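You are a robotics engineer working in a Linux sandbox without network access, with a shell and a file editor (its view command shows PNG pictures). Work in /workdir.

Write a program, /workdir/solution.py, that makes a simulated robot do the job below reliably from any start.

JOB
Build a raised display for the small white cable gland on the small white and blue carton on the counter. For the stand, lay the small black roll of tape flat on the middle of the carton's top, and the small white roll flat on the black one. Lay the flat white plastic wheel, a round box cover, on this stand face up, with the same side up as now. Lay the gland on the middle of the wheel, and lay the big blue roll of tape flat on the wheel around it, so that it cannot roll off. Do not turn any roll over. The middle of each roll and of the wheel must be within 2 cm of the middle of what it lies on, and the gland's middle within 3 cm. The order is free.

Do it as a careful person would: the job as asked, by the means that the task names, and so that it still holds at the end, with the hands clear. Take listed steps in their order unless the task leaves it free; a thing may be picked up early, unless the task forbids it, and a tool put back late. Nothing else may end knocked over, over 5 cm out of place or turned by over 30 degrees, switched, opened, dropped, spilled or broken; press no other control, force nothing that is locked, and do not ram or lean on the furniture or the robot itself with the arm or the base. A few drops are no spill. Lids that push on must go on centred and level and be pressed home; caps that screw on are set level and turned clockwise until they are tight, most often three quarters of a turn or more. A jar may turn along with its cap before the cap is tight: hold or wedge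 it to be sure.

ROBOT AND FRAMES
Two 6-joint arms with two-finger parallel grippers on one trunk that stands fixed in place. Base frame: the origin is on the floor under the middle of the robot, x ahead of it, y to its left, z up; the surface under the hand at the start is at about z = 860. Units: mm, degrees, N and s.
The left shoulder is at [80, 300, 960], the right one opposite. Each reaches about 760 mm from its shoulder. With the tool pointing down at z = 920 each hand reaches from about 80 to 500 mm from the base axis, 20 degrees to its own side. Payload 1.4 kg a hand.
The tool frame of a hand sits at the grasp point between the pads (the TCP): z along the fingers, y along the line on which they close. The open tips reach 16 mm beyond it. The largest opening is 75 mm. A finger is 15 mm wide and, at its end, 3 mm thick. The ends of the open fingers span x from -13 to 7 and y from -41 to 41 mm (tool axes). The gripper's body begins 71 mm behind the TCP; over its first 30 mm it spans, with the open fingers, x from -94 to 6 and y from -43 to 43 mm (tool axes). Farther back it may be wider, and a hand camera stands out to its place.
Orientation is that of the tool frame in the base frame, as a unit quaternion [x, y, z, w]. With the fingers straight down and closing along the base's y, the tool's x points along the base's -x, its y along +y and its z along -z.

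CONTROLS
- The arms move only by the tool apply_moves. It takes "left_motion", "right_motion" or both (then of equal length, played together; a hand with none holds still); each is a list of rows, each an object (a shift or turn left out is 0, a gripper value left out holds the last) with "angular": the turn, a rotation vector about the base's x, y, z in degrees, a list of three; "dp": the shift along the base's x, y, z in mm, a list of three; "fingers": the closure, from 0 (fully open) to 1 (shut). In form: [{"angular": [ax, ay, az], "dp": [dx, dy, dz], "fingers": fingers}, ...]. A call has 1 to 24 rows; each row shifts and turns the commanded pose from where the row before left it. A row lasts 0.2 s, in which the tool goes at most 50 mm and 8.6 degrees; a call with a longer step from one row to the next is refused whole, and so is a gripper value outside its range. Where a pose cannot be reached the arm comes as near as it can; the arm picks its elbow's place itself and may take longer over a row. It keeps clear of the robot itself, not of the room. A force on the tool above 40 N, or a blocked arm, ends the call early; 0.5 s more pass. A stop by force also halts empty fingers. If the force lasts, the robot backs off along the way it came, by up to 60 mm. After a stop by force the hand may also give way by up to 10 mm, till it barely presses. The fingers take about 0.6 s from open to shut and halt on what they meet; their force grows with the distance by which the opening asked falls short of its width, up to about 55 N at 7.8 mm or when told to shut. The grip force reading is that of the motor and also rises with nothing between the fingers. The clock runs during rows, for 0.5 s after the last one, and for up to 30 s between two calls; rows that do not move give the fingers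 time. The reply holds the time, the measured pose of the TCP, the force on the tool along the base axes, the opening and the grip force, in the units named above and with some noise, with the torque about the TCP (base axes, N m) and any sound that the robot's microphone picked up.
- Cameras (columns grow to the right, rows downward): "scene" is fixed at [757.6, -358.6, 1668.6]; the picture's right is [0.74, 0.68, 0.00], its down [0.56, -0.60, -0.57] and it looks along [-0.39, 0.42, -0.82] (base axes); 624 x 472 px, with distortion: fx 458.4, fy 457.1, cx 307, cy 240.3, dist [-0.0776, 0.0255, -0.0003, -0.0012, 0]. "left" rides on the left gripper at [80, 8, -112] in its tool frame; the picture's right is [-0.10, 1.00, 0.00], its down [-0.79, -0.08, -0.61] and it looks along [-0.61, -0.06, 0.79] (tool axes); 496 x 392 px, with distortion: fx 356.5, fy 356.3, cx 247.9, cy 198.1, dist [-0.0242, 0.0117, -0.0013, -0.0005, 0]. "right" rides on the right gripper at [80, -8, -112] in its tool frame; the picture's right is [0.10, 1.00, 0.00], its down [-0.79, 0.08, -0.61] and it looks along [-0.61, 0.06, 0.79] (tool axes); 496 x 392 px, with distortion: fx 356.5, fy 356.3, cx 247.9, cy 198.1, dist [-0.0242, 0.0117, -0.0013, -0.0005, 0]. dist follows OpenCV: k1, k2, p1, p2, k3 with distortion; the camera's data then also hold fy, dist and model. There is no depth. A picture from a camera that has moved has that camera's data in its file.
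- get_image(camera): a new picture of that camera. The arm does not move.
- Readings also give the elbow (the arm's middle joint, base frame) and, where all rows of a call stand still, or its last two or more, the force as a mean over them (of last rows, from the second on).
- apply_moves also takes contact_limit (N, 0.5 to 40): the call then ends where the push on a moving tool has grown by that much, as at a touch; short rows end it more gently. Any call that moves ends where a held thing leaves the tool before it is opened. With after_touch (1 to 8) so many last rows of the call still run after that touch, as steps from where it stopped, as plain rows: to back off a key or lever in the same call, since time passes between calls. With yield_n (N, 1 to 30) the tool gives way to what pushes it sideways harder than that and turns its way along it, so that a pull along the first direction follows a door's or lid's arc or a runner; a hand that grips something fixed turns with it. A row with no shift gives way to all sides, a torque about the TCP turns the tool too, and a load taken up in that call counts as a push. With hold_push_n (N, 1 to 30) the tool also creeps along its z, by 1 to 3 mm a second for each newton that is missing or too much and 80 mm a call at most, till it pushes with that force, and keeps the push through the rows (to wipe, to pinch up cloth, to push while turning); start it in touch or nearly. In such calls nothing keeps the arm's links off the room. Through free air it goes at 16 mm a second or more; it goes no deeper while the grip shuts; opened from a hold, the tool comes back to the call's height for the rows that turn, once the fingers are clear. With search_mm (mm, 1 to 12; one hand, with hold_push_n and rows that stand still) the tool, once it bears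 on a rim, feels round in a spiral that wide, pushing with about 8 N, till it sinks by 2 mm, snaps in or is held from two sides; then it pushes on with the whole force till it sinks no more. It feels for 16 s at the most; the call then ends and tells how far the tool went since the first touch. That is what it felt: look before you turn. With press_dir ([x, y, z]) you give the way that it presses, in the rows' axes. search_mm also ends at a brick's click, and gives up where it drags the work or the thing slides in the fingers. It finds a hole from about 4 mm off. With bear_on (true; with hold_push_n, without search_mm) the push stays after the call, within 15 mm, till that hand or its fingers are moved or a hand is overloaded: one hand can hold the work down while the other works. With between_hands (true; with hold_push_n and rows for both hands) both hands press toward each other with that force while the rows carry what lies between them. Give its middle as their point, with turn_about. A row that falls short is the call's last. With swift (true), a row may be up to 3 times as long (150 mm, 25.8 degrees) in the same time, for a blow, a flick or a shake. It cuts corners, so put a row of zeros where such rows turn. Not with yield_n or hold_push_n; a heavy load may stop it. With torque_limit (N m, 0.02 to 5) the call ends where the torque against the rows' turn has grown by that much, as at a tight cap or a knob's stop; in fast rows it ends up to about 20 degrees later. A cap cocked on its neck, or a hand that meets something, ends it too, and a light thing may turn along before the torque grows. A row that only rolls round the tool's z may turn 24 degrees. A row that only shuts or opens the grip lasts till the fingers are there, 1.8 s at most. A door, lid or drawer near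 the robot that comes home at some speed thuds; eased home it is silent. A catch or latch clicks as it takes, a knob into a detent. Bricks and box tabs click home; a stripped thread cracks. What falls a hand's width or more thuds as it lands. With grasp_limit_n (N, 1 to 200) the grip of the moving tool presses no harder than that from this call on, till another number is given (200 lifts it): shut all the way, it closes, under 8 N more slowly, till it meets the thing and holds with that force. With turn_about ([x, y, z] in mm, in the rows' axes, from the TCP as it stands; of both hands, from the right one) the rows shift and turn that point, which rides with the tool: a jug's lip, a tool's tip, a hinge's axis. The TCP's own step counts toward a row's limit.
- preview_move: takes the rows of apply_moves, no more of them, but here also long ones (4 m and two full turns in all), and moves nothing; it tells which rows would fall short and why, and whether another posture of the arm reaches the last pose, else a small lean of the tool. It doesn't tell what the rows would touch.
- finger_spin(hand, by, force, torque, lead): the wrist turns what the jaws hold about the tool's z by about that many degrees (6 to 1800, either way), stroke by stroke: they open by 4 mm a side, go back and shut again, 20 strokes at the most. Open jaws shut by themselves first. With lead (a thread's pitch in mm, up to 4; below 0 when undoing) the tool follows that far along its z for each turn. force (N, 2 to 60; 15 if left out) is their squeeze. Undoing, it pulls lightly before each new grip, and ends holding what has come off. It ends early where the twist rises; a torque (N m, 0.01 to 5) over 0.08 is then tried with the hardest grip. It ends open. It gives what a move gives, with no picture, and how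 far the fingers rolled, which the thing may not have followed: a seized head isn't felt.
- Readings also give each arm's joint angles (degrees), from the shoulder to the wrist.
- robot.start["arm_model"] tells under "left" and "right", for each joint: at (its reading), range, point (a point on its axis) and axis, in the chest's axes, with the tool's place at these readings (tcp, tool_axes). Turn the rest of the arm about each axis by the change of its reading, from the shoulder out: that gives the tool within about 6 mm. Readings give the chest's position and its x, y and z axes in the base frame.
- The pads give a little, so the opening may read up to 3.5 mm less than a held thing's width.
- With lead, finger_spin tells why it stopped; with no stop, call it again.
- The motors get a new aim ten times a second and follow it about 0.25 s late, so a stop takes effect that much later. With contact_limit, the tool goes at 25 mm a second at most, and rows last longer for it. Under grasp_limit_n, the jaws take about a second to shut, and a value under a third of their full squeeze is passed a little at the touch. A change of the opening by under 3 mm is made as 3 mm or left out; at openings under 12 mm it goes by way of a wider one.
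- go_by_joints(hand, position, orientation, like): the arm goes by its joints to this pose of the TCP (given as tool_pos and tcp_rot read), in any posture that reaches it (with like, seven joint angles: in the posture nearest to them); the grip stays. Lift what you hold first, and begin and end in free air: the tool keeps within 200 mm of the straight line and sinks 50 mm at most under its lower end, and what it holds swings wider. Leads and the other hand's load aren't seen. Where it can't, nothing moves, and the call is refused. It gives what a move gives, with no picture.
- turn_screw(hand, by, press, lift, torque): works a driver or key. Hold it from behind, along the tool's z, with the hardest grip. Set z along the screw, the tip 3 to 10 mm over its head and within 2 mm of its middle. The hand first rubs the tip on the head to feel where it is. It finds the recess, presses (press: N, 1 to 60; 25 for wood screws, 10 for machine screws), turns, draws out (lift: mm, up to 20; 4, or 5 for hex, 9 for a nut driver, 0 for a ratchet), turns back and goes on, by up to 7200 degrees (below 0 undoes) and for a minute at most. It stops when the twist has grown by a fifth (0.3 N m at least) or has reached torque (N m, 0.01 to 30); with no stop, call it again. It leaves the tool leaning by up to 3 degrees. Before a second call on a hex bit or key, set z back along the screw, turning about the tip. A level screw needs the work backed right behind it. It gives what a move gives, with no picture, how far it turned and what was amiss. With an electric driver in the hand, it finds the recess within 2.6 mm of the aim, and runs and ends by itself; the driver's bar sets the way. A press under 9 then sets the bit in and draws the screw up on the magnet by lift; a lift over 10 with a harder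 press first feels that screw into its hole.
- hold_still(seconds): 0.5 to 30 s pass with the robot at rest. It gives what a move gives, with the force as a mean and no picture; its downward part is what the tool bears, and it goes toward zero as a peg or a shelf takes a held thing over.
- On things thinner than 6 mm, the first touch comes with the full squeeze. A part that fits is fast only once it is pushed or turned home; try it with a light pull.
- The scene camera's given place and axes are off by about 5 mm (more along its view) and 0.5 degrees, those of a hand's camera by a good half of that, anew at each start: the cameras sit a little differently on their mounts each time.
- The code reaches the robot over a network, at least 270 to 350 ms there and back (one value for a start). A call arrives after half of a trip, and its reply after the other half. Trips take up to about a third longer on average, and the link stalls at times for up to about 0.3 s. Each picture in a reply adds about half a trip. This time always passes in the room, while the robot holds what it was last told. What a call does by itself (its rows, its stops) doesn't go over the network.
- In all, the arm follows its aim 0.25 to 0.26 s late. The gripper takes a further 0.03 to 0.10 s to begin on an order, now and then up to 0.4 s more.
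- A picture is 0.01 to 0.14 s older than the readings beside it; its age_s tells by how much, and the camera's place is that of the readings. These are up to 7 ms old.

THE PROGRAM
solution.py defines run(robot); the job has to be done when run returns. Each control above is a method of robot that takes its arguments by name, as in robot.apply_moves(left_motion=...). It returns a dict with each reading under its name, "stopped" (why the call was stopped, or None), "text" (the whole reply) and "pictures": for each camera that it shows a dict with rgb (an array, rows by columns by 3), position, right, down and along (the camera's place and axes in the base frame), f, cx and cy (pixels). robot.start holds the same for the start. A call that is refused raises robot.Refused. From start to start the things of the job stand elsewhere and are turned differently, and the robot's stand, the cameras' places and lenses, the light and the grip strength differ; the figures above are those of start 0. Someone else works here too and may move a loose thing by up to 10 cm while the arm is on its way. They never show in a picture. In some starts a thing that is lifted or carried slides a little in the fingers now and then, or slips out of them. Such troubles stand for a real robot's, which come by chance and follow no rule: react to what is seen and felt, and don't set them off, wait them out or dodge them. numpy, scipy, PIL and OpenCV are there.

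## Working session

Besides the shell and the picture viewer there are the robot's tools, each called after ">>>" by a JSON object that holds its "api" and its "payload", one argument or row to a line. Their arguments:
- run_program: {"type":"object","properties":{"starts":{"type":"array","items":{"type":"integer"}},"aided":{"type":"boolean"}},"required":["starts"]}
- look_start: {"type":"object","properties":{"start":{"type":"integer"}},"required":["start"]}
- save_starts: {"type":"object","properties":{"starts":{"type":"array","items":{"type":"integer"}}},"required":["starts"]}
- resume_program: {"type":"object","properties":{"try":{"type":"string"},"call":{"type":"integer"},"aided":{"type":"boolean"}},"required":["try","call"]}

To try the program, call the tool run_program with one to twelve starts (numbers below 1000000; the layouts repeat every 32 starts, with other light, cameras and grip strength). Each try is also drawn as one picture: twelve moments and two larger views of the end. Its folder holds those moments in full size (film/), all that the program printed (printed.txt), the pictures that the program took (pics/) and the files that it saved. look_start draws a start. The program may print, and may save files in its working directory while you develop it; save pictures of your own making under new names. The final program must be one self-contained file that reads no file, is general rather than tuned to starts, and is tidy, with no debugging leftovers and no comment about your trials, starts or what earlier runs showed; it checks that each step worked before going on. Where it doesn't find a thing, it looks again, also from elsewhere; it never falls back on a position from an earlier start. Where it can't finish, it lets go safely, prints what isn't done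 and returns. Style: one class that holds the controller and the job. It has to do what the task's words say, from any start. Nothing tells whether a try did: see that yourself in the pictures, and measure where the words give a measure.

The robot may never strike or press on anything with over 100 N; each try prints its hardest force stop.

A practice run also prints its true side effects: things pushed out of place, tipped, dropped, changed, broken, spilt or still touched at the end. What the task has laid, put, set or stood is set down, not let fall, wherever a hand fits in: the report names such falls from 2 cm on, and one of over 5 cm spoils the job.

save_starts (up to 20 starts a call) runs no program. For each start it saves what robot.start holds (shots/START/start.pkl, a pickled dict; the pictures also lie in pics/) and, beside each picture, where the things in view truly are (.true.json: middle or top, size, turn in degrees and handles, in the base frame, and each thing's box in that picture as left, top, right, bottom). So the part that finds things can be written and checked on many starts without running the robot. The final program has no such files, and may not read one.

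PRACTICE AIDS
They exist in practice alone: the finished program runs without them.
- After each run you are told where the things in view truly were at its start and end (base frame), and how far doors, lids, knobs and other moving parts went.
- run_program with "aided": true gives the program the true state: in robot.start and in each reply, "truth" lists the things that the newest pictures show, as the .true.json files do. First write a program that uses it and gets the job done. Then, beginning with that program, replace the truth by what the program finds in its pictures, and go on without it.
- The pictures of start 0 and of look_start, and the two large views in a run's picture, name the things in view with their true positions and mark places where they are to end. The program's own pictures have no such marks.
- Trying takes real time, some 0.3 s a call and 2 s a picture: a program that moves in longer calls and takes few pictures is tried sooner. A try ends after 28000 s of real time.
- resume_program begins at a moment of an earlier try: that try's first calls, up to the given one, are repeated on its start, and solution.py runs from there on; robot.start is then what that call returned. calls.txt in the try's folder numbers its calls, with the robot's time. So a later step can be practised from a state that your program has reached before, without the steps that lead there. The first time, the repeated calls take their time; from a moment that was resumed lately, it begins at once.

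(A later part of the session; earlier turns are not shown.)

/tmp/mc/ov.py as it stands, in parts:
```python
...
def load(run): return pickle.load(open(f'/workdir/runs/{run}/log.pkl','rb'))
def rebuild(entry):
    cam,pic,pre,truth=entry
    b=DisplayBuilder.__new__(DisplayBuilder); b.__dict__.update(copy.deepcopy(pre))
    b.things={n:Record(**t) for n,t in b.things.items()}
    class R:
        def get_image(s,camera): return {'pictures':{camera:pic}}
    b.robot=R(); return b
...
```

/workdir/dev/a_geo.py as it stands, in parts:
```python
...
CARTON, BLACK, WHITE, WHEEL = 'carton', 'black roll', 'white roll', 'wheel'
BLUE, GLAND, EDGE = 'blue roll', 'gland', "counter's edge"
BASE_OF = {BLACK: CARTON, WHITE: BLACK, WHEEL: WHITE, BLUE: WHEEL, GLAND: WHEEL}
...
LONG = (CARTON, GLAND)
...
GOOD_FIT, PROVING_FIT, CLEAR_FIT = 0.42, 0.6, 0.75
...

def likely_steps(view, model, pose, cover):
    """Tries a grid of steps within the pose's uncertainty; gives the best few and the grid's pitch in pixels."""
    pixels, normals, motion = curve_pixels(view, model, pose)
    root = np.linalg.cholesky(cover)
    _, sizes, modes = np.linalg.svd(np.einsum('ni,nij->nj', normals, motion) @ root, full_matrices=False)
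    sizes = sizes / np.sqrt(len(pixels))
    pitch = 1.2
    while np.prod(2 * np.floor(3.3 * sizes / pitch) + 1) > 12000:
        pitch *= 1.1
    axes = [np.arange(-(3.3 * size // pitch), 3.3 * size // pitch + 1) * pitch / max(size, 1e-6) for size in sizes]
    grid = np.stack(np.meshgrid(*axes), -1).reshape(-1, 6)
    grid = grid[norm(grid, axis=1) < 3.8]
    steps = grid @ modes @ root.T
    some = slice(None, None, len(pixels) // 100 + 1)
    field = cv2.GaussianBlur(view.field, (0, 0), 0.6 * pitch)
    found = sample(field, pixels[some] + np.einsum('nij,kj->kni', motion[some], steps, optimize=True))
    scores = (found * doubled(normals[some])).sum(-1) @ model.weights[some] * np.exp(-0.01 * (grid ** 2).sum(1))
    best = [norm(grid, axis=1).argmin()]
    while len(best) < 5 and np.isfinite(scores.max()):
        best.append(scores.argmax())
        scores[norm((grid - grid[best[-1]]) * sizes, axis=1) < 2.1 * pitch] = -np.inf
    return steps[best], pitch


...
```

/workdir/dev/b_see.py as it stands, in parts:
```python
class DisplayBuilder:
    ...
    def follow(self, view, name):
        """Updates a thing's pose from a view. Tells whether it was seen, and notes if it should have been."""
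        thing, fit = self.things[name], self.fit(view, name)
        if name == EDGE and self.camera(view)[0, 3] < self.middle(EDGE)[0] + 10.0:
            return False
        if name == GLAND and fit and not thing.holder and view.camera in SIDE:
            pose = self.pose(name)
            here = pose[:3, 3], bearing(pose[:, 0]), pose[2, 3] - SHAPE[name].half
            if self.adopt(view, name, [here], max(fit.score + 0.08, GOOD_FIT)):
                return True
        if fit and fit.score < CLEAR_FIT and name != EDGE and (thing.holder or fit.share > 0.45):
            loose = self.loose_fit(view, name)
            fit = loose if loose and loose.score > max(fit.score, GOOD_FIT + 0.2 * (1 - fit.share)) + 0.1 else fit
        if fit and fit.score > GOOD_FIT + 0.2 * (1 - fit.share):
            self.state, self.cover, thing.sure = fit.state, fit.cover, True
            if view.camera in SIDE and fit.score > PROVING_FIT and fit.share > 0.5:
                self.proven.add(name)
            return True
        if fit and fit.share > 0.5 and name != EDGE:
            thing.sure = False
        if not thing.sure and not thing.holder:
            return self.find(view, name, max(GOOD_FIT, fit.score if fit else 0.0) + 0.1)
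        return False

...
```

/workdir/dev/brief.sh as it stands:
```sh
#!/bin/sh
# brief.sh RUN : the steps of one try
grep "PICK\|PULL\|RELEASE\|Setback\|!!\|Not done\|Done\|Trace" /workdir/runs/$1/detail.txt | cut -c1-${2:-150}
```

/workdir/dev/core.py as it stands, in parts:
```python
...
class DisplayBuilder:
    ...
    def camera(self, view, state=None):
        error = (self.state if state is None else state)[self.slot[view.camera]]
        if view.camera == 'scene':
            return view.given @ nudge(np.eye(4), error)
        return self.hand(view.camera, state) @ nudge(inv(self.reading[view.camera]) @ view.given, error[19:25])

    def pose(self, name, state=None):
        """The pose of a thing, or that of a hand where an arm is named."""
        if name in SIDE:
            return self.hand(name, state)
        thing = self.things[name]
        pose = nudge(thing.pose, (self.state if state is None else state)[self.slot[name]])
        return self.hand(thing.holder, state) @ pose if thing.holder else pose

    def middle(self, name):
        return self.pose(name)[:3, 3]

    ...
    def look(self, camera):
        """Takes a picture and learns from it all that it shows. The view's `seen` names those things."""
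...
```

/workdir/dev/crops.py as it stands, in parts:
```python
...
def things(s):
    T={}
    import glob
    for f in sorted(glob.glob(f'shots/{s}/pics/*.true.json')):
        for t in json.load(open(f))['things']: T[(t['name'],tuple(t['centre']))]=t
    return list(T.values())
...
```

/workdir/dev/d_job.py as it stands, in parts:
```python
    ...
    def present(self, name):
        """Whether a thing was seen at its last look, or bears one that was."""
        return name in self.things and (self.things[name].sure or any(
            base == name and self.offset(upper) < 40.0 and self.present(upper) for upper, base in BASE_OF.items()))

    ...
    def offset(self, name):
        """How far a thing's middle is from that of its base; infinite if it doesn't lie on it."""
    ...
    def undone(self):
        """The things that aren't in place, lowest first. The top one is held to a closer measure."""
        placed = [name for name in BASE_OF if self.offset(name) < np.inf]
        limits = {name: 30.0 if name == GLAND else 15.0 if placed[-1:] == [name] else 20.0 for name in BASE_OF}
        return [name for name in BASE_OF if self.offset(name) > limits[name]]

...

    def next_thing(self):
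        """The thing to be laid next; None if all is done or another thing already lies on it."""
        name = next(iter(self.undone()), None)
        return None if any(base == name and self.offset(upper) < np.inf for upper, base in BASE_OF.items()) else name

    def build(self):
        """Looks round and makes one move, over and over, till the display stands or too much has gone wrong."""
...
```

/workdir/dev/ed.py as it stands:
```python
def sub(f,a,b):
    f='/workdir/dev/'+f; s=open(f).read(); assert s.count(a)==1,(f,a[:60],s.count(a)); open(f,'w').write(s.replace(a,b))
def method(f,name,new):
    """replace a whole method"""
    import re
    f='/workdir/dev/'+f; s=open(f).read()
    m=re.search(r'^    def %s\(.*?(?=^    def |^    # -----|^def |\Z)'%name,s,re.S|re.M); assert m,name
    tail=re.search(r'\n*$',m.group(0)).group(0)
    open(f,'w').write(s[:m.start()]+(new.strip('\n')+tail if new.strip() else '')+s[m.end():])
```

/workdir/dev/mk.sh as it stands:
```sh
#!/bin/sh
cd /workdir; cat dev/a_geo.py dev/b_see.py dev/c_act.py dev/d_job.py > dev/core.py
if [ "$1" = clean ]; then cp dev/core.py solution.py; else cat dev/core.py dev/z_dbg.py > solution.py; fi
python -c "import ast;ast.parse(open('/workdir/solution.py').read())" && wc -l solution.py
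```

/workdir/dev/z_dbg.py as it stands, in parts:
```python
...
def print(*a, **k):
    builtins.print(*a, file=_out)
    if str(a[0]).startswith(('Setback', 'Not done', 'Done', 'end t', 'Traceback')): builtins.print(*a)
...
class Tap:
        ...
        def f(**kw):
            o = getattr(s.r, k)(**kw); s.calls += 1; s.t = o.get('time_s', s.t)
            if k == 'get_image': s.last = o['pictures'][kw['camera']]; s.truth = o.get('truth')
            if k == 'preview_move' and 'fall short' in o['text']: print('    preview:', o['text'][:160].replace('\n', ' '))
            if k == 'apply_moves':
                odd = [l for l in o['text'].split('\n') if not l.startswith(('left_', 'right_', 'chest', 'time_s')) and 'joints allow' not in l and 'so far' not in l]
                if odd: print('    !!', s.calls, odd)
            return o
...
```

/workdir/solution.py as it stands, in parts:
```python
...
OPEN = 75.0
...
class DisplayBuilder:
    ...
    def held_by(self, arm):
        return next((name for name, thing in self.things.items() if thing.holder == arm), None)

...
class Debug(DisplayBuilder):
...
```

```bash
cd /workdir/dev; cat > lf.py <<'E'
import sys,glob,os; sys.path.insert(0,'/workdir/dev')
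from ov import *
KEY={CARTON:'network plug box',BLUE:'masking tape',WHEEL:'white junction box cover',GLAND:'cable gland',BLACK:'insulating tape',WHITE:'insulating tape'}
class B(DisplayBuilder):
    def loose_fit(s,view,name):
        fit=s.fit(view,name);lo=super().loose_fit(view,name)
        if lo and not s.things[name].holder and name!=GLAND and lo.score>max(fit.score,GOOD_FIT+0.2*(1-fit.share))+0.1:
            tr=lambda n:min([np.array(t['centre'],float) for t in s.T or [] if t['name']==KEY[n]] or [np.full(3,np.nan)],key=lambda c:norm(c-s.middle(n)))
            ref=s.pose(CARTON,fit.state)[:3,3]-tr(CARTON) if name!=CARTON and not np.isnan(tr(CARTON)[0]) else s.ref
            e=[norm((s.pose(name,f.state)[:3,3]-tr(name)-ref)[:2]) for f in (fit,lo)]
            print(s.tag,view.camera[0],name,'z%.0f'%s.middle(name)[2],'fit %.2f/%.2f e%.0f  loose %.2f/%.2f e%.0f'%(fit.score,fit.share,e[0],lo.score,lo.share,e[1]),'BAD' if e[1]>e[0]+1.5 else '',flush=True)
        return lo
for r in sorted(glob.glob('/workdir/runs/'+sys.argv[1])):
    L=load(os.path.basename(r));ref=np.zeros(3)
    for i,e in enumerate(L):
        b=rebuild(e);b.__class__=B;b.T=e[3];b.tag=os.path.basename(r)+' #%d'%i
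        if not b.calibrated or i<12: continue
        c=[t['centre'] for t in e[3] or [] if t['name']==KEY[CARTON]]
        if c and CARTON in b.things and norm(b.middle(CARTON)-c[0])<25: ref=b.middle(CARTON)-c[0]
        b.ref=ref;b.find=lambda *a:False;b.look(e[0])
E
(OMP_NUM_THREADS=1 python lf.py '020*' > /tmp/l1.txt; OMP_NUM_THREADS=1 python lf.py '021_start[45]*' >> /tmp/l1.txt) & OMP_NUM_THREADS=1 python lf.py '021_start3*' > /tmp/l2.txt;  OMP_NUM_THREADS=1 python lf.py '019*' >> /tmp/l2.txt; wait; cat /tmp/l1.txt /tmp/l2.txt
```

```text
020_start53 #59 l black roll z929 fit 0.66/0.46 e0  loose 0.87/0.37 e6 BAD
020_start87 #58 s wheel z962 fit 0.59/0.48 e2  loose 0.69/0.51 e0 
021_start44 #31 r carton z890 fit 0.54/0.88 e0  loose 0.70/0.85 e3 BAD
021_start44 #42 r carton z890 fit 0.73/0.50 e0  loose 0.86/0.43 e6 BAD
021_start44 #42 r black roll z929 fit 0.72/0.51 e6  loose 0.82/0.42 e8 BAD
021_start33 #32 r black roll z929 fit 0.68/0.54 e1  loose 0.82/0.45 e3 BAD
021_start35 #41 s wheel z962 fit 0.56/0.52 e1  loose 0.82/0.48 e9 BAD
021_start35 #51 s wheel z962 fit 0.52/0.58 e1  loose 0.85/0.32 e14 BAD
021_start37 #41 r black roll z930 fit 0.72/0.52 e1  loose 0.85/0.49 e7 BAD
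021_start37 #51 l black roll z930 fit 0.46/0.62 e8  loose 0.95/0.51 e7 
019_start55 #53 s blue roll z978 fit 0.13/0.80 e19  loose 0.78/0.84 e0 
```

```bash
cd /workdir/dev; python - <<'E'
from ed import *
sub('a_geo.py','''def likely_steps(''','''def pass_mark(fit):
    """The score from which a fit counts; the less of a thing is in view, the higher."""
    return GOOD_FIT + 0.2 * (1 - fit.share)


def likely_steps(''')
sub('b_see.py','''        if fit and fit.score < CLEAR_FIT and name != EDGE and (thing.holder or fit.share > 0.45):
            loose = self.loose_fit(view, name)
            fit = loose if loose and loose.score > max(fit.score, GOOD_FIT + 0.2 * (1 - fit.share)) + 0.1 else fit
        if fit and fit.score > GOOD_FIT + 0.2 * (1 - fit.share):
''','''        if fit and name != EDGE:
            fit = self.loose_fit(view, name, fit)
        if fit and fit.score > pass_mark(fit):
''')
method('b_see.py','loose_fit','''
    def loose_fit(self, view, name, fit):
        """Betters a doubtful fit by letting the thing have slid in the fingers or been nudged where it lies."""
        held, kept, slot = self.things[name].holder, self.cover, self.slot[name]
        if fit.score > (CLEAR_FIT if held or fit.share > 0.75 else pass_mark(fit)) or not (held or fit.share > 0.45):
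            return fit
        self.cover = kept.copy()
        self.cover[slot, slot] += np.square([6, 0.5, 6, 3, 7, 3] if held else [5, 5, 0, 0, 0, 5 * (name in LONG)])
        loose, self.cover = self.fit(view, name), kept
        better = loose and loose.score > max(fit.score, pass_mark(fit)) + 0.1
        return loose if better and (held or loose.share > 0.9 * fit.share) else fit
''')
method('d_job.py','next_thing','''
    def next_thing(self):
        """The lowest thing that isn't in place and bears no other, if there is one."""
        bearers = {base for upper, base in BASE_OF.items() if self.offset(upper) < 40.0}
        return next((name for name in self.undone() if name not in bearers), None)
''')
E
./mk.sh; cat replay.py | head -30; python - <<'E'
from ov import *
for run,ii in (('021_start35',(41,51)),('019_start55',(53,)),('021_start37',(41,))):
    L=load(run)
    for i in ii:
        b=rebuild(L[i]);p={n:b.middle(n) for n in b.things};v=b.look(L[i][0]);print(run,i,{n:(b.middle(n)-p[n])[:2].round(1).tolist() for n in v.seen if n in p})
E
```

```text
1526 solution.py
import sys; sys.path.insert(0,'/workdir/dev')
from ov import *
import time
SHORT = {CARTON: 'ca', BLACK: 'bk', WHITE: 'wt', WHEEL: 'wh', BLUE: 'bu', GLAND: 'gl', EDGE: 'ed'}
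def true_of(s,T,n):
    if not T or n == EDGE: return None
    key = {CARTON: 'network plug box', BLUE: 'masking tape', WHEEL: 'white junction box cover', GLAND: 'cable gland'}.get(n, 'insulating tape')
    c = [np.array(t['centre'], float) for t in T if t['name'] == key]
    if not c: return None
    c = min(c, key=lambda c: norm(c - s.middle(n)))
    nut = [np.array(t['centre'], float) for t in T if t['name'] == 'gland nut']
    return c + (nut[0] - c) * 7.5 / 30 if n == GLAND and nut else c
if __name__=='__main__':
  L=load(sys.argv[1]);F=DisplayBuilder.fit
  for i in range(int(sys.argv[2]),min(len(L),int(sys.argv[3])+1)):
    b=rebuild(L[i]);sc={}
    def fit(view,name):
        f=F(b,view,name)
        if f: sc[name]=max(sc.get(name,(-9,)),(f.score,f.share))
        return f
    b.fit=fit;t=time.time();v=b.look(L[i][0]);out=[]
    for n in SEARCH_ORDER:
        if n in sc:
            T=true_of(b,L[i][3],n) if n in v.seen else None
            out.append(SHORT[n]+'-+'[n in v.seen]+('%.2f/%.1f'%sc[n]).replace('0.','.')+('' if T is None else '(%.0f,%.0f,%.0f)'%tuple(b.middle(n)-T)))
    print(i,L[i][0][0],*out,'%.1fs'%(time.time()-t))
021_start35 41 {'blue roll': [0.4, -0.4], 'carton': [0.0, 0.0], 'wheel': [0.0, 0.0]}
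021_start35 51 {'blue roll': [-0.1, -0.0], 'carton': [-0.1, 0.1], 'wheel': [-0.0, 0.0], 'gland': [1.2, -0.9]}
019_start55 53 {'blue roll': [10.5, -15.7], 'gland': [-1.4, 0.9], "counter's edge": [-0.0, 0.0], 'carton': [-0.0, 0.0]}
021_start37 41 {'blue roll': [0.1, 0.6], 'carton': [0.0, 0.0], 'white roll': [0.0, -0.1], 'black roll': [0.1, -0.0], 'wheel': [0.0, 0.0]}
```

```bash
cd /workdir/dev; python - <<'E'
from ed import *
sub('b_see.py',"        if not thing.sure and not thing.holder:\n","        if not self.present(name) and not thing.holder:\n")
E
./mk.sh; cd ..; cat runs/01[2-9]*/printed.txt runs/02*/printed.txt | grep Setback | sort | uniq -c | sort -rn; ls runs | grep -c "^01[2-9]\|^02"; grep -h -B1 "slipped" runs/01[2-9]*/detail.txt runs/02*/detail.txt | grep -v "^--" | cut -c1-110 | paste - - | sed 's/the commanded pose.*Setback//' 
```

```text
1526 solution.py
     23 Setback: no way was found to draw the wheel to the counter's edge.
      7 Setback: the black roll wasn't where it had been seen.
      4 Setback: the blue roll slipped out of the fingers.
      3 Setback: the fingers didn't get round the blue roll.
      2 Setback: the white roll wasn't where it had been seen.
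      2 Setback: the white roll slipped out of the fingers.
      2 Setback: the blue roll can't be set down the way it is held.
      2 Setback: the black roll slipped out of the fingers.
      1 Setback: the right arm stopped short: out of reach.
      1 Setback: the blue roll wasn't where it had been seen.
      1 Setback: the blue roll wasn't seen under the hand.
53
    !! 42 ['stopped in row 9 (right hand): the held thing left the tool; : the black roll slipped out of the fingers.
    !! 94 ['stopped in row 5 (left hand): the held thing left the tool; : the white roll slipped out of the fingers.
    !! 208 ['stopped in row 9 (left hand): the held thing left the tool; : the blue roll slipped out of the fingers.
    !! 70 ['stopped in row 5 (left hand): the held thing left the tool; : the white roll slipped out of the fingers.
    !! 319 ['stopped in row 5 (right hand): the held thing left the tool; : the blue roll slipped out of the fingers.
    !! 40 ['stopped in row 4 (left hand): the held thing left the tool; : the black roll slipped out of the fingers.
    !! 221 ['stopped in row 8 (left hand): the held thing left the tool; : the blue roll slipped out of the fingers.
```

```bash
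cd /workdir; cat > dev/z_fault.py <<'E'


_rng = np.random.default_rng()
_todo = {WHEEL, GLAND}
_play = Debug.play
def _drop(s, arm, commands, gap=None, **k):
    name = s.held_by(arm)
    if name in _todo and len(commands) > 3 and norm(commands[-1][:2, 3] - commands[0][:2, 3]) > 60:
        _todo.discard(name)
        n = max(1, int(len(commands) * _rng.uniform(0.05, 0.75)))
        _play(s, arm, commands[:n], gap, **k)
        print('DROP', name, s.middle(name))
        f = 1 - (s.gap[arm] + (30 if name == WHEEL else 12)) / OPEN
        s.robot.apply_moves(**{arm + '_motion': [{'fingers': f}] + [{}] * 6})
        return _play(s, arm, [s.command[arm]] * 6, 0.0)
    return _play(s, arm, commands, gap, **k)
Debug.play = _drop
E
dev/mk.sh; cat dev/z_fault.py >> solution.py; sed -i 's/PICK\\|/PICK\\|DROP\\|/' dev/brief.sh
```

```text
1526 solution.py
```

>>> {"api": "run_program", "payload": {
  "starts": [64,69,72,76],
  "aided": true
}}

```text
start 64: the program ran to its end; ended at 826 s after 406 calls; force stops 0; side effects: white box/cap was dropped, not set down; picture: runs/022_start64/film.png
truly, at the start (base frame, mm): insulating tape middle [471.0, 24.0, 869.0], turned -74.0 degrees; network plug box middle [624.0, 101.0, 890.0], turned 54.0 degrees; insulating tape middle [523.0, 299.0, 869.0], turned 131.0 degrees; white junction box cover middle [470.0, -120.0, 863.0], turned -90.0 degrees; cable gland middle [618.0, 200.0, 870.0], turned -91.0 degrees; masking tape middle [659.0, -71.0, 872.0], turned 176.0 degrees; gland nut middle [588.0, 201.0, 868.0], turned -91.0 degrees; left cupboard left door middle [422.0, 342.0, 448.0], turned to 0.0 degrees (shut 0.0, open 95.0)
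truly, at the end (base frame, mm): insulating tape middle [651.0, 117.0, 929.0], turned -63.0 degrees; network plug box middle [624.0, 101.0, 890.0], turned 54.0 degrees; insulating tape middle [649.0, 113.0, 948.0], turned 117.0 degrees; white junction box cover middle [570.0, 31.0, 898.0], turned -40.0 degrees; cable gland middle [589.0, 271.0, 870.0], turned -94.0 degrees; masking tape middle [659.0, -71.0, 872.0], turned 176.0 degrees; remote forward button middle [549.0, -417.0, 882.0], slid to -0.0 (shut 0.0, open 1.0); remote plus button middle [562.0, -417.0, 882.0], slid to -0.0 (shut 0.0, open 1.0); remote nine button middle [575.0, -418.0, 882.0], slid to -0.0 (shut 0.0, open 1.0); remote control middle [605.0, -406.0, 871.0], turned -92.0 degrees; gland nut middle [559.0, 273.0, 868.0], turned -94.0 degrees; remote power button middle [660.0, -397.0, 882.0], slid to -0.0 (shut 0.0, open 2.0)
truly, parts that move: left cupboard left door turns from 0 (shut) to 95 (open) degrees: 0 at the start, 0 to 0 on the way, 0 at the end; remote all views button slides from 0 (shut) to 2 (open) mm: -0 at the start, -0 to -0 on the way, -0 at the end; left cupboard right door turns from 0 (shut) to 95 (open) degrees: 0 at the start, 0 to 0 on the way, 0 at the end; remote view button slides from 0 (shut) to 2 (open) mm: -0 at the start, -0 to -0 on the way, -0 at the end; remote power button slides from 0 (shut) to 2 (open) mm: -0 at the start, -0 to -0 on the way, -0 at the end; remote four button slides from 0 (shut) to 1 (open) mm: -0 at the start, -0 to -0 on the way, -0 at the end; remote three button slides from 0 (shut) to 1 (open) mm: -0 at the start, -0 to -0 on the way, -0 at the end; remote two button slides from 0 (shut) to 1 (open) mm: -0 at the start, -0 to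 -0 on the way, -0 at the end
Setback: the wheel didn't follow the fingers.
Setback: the wheel slipped out of the fingers.
Setback: the wheel wasn't found.
Setback: the wheel wasn't found.
Setback: the wheel wasn't found.
Not done: the black roll is not in its place on the carton.
Not done: the wheel is not in its place on the white roll.
Not done: the blue roll is not in its place on the wheel.
Not done: the gland is not in its place on the wheel.
end t826 calls 406 cpu 111

start 69: the program ran to its end; ended at 676 s after 234 calls; force stops 0; side effects: none; picture: runs/022_start69/film.png
truly, at the start (base frame, mm): insulating tape middle [568.0, 118.0, 869.0], turned -32.0 degrees; network plug box middle [689.0, 45.0, 890.0], turned -29.0 degrees; insulating tape middle [454.0, 205.0, 869.0], turned 36.0 degrees; white junction box cover middle [470.0, -120.0, 863.0], turned -90.0 degrees; cable gland middle [618.0, 200.0, 870.0], turned -91.0 degrees; masking tape middle [620.0, -229.0, 872.0], turned 83.0 degrees; remote rewind button middle [549.0, -391.0, 882.0], slid to -0.0 (shut 0.0, open 1.0); remote play button middle [549.0, -404.0, 882.0], slid to -0.0 (shut 0.0, open 1.0); remote minus button middle [562.0, -392.0, 882.0], slid to -0.0 (shut 0.0, open 1.0); remote forward button middle [549.0, -417.0, 882.0], slid to -0.0 (shut 0.0, open 1.0); remote zero button middle [562.0, -404.0, 882.0], slid to -0.0 (shut 0.0, open 1.0); remote seven button middle [575.0, -392.0, 882.0], slid to -0.0 (shut 0.0, open 1.0); remote plus button middle [562.0, -417.0, 882.0], slid to -0.0 (shut 0.0, open 1.0); remote eight button middle [575.0, -405.0, 882.0], slid to -0.0 (shut 0.0, open 1.0); remote four button middle [588.0, -392.0, 882.0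], slid to -0.0 (shut 0.0, open 1.0); remote nine button middle [575.0, -418.0, 882.0], slid to -0.0 (shut 0.0, open 1.0)
truly, at the end (base frame, mm): insulating tape middle [692.0, 42.0, 929.0], turned -42.0 degrees; network plug box middle [689.0, 45.0, 890.0], turned -29.0 degrees; insulating tape middle [736.0, 142.0, 869.0], turned 88.0 degrees; white junction box cover middle [421.0, -121.0, 863.0], turned -92.0 degrees; cable gland middle [591.0, 321.0, 870.0], turned 109.0 degrees; masking tape middle [649.0, -173.0, 872.0], turned 84.0 degrees; remote forward button middle [549.0, -417.0, 882.0], slid to -0.0 (shut 0.0, open 1.0); remote play button middle [549.0, -404.0, 882.0], slid to -0.0 (shut 0.0, open 1.0); remote rewind button middle [549.0, -391.0, 882.0], slid to -0.0 (shut 0.0, open 1.0); remote plus button middle [562.0, -417.0, 882.0], slid to -0.0 (shut 0.0, open 1.0); remote zero button middle [562.0, -404.0, 882.0], slid to -0.0 (shut 0.0, open 1.0); remote minus button middle [562.0, -392.0, 882.0], slid to -0.0 (shut 0.0, open 1.0); remote nine button middle [575.0, -418.0, 882.0], slid to -0.0 (shut 0.0, open 1.0); remote eight button middle [575.0, -405.0, 882.0], slid to -0.0 (shut 0.0, open 1.0); remote seven button middle [575.0, -392.0, 882.0], slid to -0.0 (shut 0.0, open 1.0); remote six button middle [588.0, -418.0, 882.0], slid to -0.0 (shut 0.0, open 1.0)
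truly, parts that move: remote rewind button slides from 0 (shut) to 1 (open) mm: -0 at the start, -0 to -0 on the way, -0 at the end; remote play button slides from 0 (shut) to 1 (open) mm: -0 at the start, -0 to -0 on the way, -0 at the end; remote minus button slides from 0 (shut) to 1 (open) mm: -0 at the start, -0 to -0 on the way, -0 at the end; remote forward button slides from 0 (shut) to 1 (open) mm: -0 at the start, -0 to -0 on the way, -0 at the end; remote zero button slides from 0 (shut) to 1 (open) mm: -0 at the start, -0 to -0 on the way, -0 at the end; remote seven button slides from 0 (shut) to 1 (open) mm: -0 at the start, -0 to -0 on the way, -0 at the end; remote plus button slides from 0 (shut) to 1 (open) mm: -0 at the start, -0 to -0 on the way, -0 at the end; remote eight button slides from 0 (shut) to 1 (open) mm: -0 at the start, -0 to -0 on the way, -0 at the end
Setback: the white roll wasn't seen under the wheel.
Setback: the gland slipped out of the fingers.
Setback: no way was found to move the white roll.
Setback: no way was found to move the white roll.
Setback: no way was found to move the white roll.
Setback: no way was found to move the white roll.
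Setback: no way was found to move the white roll.
Setback: no way was found to move the white roll.
Setback: no way was found to move the white roll.
Setback: no way was found to move the white roll.
Not done: the white roll is not in its place on the black roll.
Not done: the wheel is not in its place on the white roll.
Not done: the blue roll is not in its place on the wheel.
Not done: the gland is not in its place on the wheel.
end t500 calls 234 cpu 230

start 72: the program ran to its end; ended at 644 s after 322 calls; force stops 0; side effects: none; picture: runs/022_start72/film.png
truly, at the start (base frame, mm): insulating tape middle [453.0, -33.0, 869.0], turned -171.0 degrees; network plug box middle [642.0, -59.0, 890.0], turned -139.0 degrees; insulating tape middle [449.0, 78.0, 869.0], turned -77.0 degrees; white junction box cover middle [420.0, -270.0, 863.0], turned -90.0 degrees; cable gland middle [568.0, 50.0, 870.0], turned -91.0 degrees; masking tape middle [582.0, -277.0, 872.0], turned 5.0 degrees; gland nut middle [538.0, 51.0, 868.0], turned -91.0 degrees; remote control middle [555.0, -556.0, 871.0], turned -92.0 degrees; remote all views button middle [580.0, -557.0, 882.0], slid to -0.0 (shut 0.0, open 2.0); left cupboard right door middle [372.0, -264.0, 448.0], turned to 0.0 degrees (shut 0.0, open 95.0)
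truly, at the end (base frame, mm): insulating tape middle [644.0, -59.0, 929.0], turned 177.0 degrees; network plug box middle [642.0, -59.0, 890.0], turned -139.0 degrees; insulating tape middle [645.0, -60.0, 948.0], turned -99.0 degrees; white junction box cover middle [643.0, -59.0, 961.0], turned -109.0 degrees; cable gland middle [651.0, -55.0, 974.0], turned -67.0 degrees; masking tape middle [644.0, -57.0, 977.0], turned 27.0 degrees; remote rewind button middle [499.0, -541.0, 882.0], slid to -0.0 (shut 0.0, open 1.0); remote play button middle [499.0, -554.0, 882.0], slid to -0.0 (shut 0.0, open 1.0); remote forward button middle [499.0, -567.0, 882.0], slid to -0.0 (shut 0.0, open 1.0); remote minus button middle [512.0, -542.0, 882.0], slid to -0.0 (shut 0.0, open 1.0); remote zero button middle [512.0, -554.0, 882.0], slid to -0.0 (shut 0.0, open 1.0); remote plus button middle [512.0, -567.0, 882.0], slid to -0.0 (shut 0.0, open 1.0); remote seven button middle [525.0, -542.0, 882.0], slid to -0.0 (shut 0.0, open 1.0); remote eight button middle [525.0, -555.0, 882.0], slid to -0.0 (shut 0.0, open 1.0); remote nine button middle [525.0, -568.0, 882.0], slid to -0.0 (shut 0.0, open 1.0); remote four button middle [538.0, -542.0, 882.0], slid to -0.0 (shut 0.0, open 1.0)
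truly, parts that move: remote all views button slides from 0 (shut) to 2 (open) mm: -0 at the start, -0 to -0 on the way, -0 at the end; left cupboard right door turns from 0 (shut) to 95 (open) degrees: 0 at the start, 0 to 0 on the way, 0 at the end; remote power button slides from 0 (shut) to 2 (open) mm: -0 at the start, -0 to -0 on the way, -0 at the end; remote view button slides from 0 (shut) to 2 (open) mm: -0 at the start, -0 to -0 on the way, -0 at the end; remote rewind button slides from 0 (shut) to 1 (open) mm: -0 at the start, -0 to -0 on the way, -0 at the end; remote play button slides from 0 (shut) to 1 (open) mm: -0 at the start, -0 to -0 on the way, -0 at the end; remote forward button slides from 0 (shut) to 1 (open) mm: -0 at the start, -0 to -0 on the way, -0 at the end; remote minus button slides from 0 (shut) to 1 (open) mm: -0 at the start, -0 to -0 on the way, -0 at the end
Setback: the wheel slipped out of the fingers.
Setback: the gland slipped out of the fingers.
Done. Off the middle: black roll 2 mm, white roll 1 mm, wheel 2 mm, blue roll 2 mm, gland 2 mm.
end t643 calls 322 cpu 49

start 76: the program ran to its end; ended at 695 s after 354 calls; force stops 0; side effects: none; picture: runs/022_start76/film.png
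truly, at the start (base frame, mm): insulating tape middle [536.0, 76.0, 869.0], turned 102.0 degrees; network plug box middle [668.0, 39.0, 890.0], turned -155.0 degrees; insulating tape middle [542.0, 180.0, 869.0], turned -9.0 degrees; white junction box cover middle [520.0, -120.0, 863.0], turned -90.0 degrees; cable gland middle [668.0, 200.0, 870.0], turned -91.0 degrees; masking tape middle [705.0, -265.0, 872.0], turned -47.0 degrees; gland nut middle [638.0, 201.0, 868.0], turned -91.0 degrees; remote control middle [655.0, -406.0, 871.0], turned -92.0 degrees; remote all views button middle [680.0, -407.0, 882.0], slid to -0.0 (shut 0.0, open 2.0); remote power button middle [710.0, -397.0, 882.0], slid to -0.0 (shut 0.0, open 2.0); remote view button middle [710.0, -419.0, 882.0], slid to -0.0 (shut 0.0, open 2.0); left cupboard left door middle [472.0, 342.0, 448.0], turned to 0.0 degrees (shut 0.0, open 95.0)
truly, at the end (base frame, mm): network plug box middle [668.0, 39.0, 890.0], turned -155.0 degrees; white junction box cover middle [667.0, 38.0, 961.0], turned -74.0 degrees; cable gland middle [675.0, 36.0, 975.0], turned -114.0 degrees; masking tape middle [668.0, 40.0, 977.0], turned -10.0 degrees; first camera lead middle [-60.0, -564.0, 948.0]; first dome camera hood middle [-18.0, -702.0, 994.0], turned -90.0 degrees; first dome camera middle [-18.0, -702.0, 953.0], turned -90.0 degrees; remote forward button middle [599.0, -417.0, 882.0], slid to -0.0 (shut 0.0, open 1.0); remote plus button middle [612.0, -417.0, 882.0], slid to -0.0 (shut 0.0, open 1.0); remote nine button middle [625.0, -418.0, 882.0], slid to -0.0 (shut 0.0, open 1.0); first camera lead splitter middle [-128.0, -511.0, 950.0], turned -75.0 degrees; remote six button middle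 [638.0, -418.0, 882.0], slid to -0.0 (shut 0.0, open 1.0); remote three button middle [651.0, -419.0, 882.0], slid to -0.0 (shut 0.0, open 1.0); remote control middle [655.0, -406.0, 871.0], turned -92.0 degrees; first camera power tail middle [-162.0, -556.0, 950.0]; remote all views button middle [680.0, -407.0, 882.0], slid to -0.0 (shut 0.0, open 2.0)
truly, parts that move: remote all views button slides from 0 (shut) to 2 (open) mm: -0 at the start, -0 to -0 on the way, -0 at the end; remote power button slides from 0 (shut) to 2 (open) mm: -0 at the start, -0 to -0 on the way, -0 at the end; remote view button slides from 0 (shut) to 2 (open) mm: -0 at the start, -0 to -0 on the way, -0 at the end; left cupboard left door turns from 0 (shut) to 95 (open) degrees: 0 at the start, 0 to 0 on the way, 0 at the end; remote seven button slides from 0 (shut) to 1 (open) mm: -0 at the start, -0 to -0 on the way, -0 at the end; remote four button slides from 0 (shut) to 1 (open) mm: -0 at the start, -0 to -0 on the way, -0 at the end; first dome camera eyeball turns from 0 (shut) to 75 (open) degrees: 40 at the start, 40 to 40 on the way, 40 at the end; left cupboard right door turns from 0 (shut) to 95 (open) degrees: 0 at the start, 0 to 0 on the way, 0 at the end
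Setback: the wheel slipped out of the fingers.
Setback: the gland slipped out of the fingers.
Done. Off the middle: black roll 3 mm, white roll 1 mm, wheel 5 mm, blue roll 2 mm, gland 2 mm.
end t694 calls 354 cpu 65
```

```bash
cd /workdir; ls; ls runs | tail -20; cat dev/brief.sh; dev/brief.sh runs/022_start69 2>&1 | head -100
```

```text
dev
pics
runs
shots
solution.py
start0
viz
018_start70
019_start55
020_start32
020_start51
020_start53
020_start87
021_start33
021_start34
021_start35
021_start36
021_start37
021_start39
021_start40
021_start41
021_start44
021_start58
022_start64
022_start69
022_start72
022_start76
#!/bin/sh
# brief.sh RUN : the steps of one try
grep "PICK\|DROP\|PULL\|RELEASE\|Setback\|!!\|Not done\|Done\|Trace" /workdir/runs/$1/detail.txt | cut -c1-${2:-150}
grep: /workdir/runs/runs/022_start69/detail.txt: No such file or directory
```

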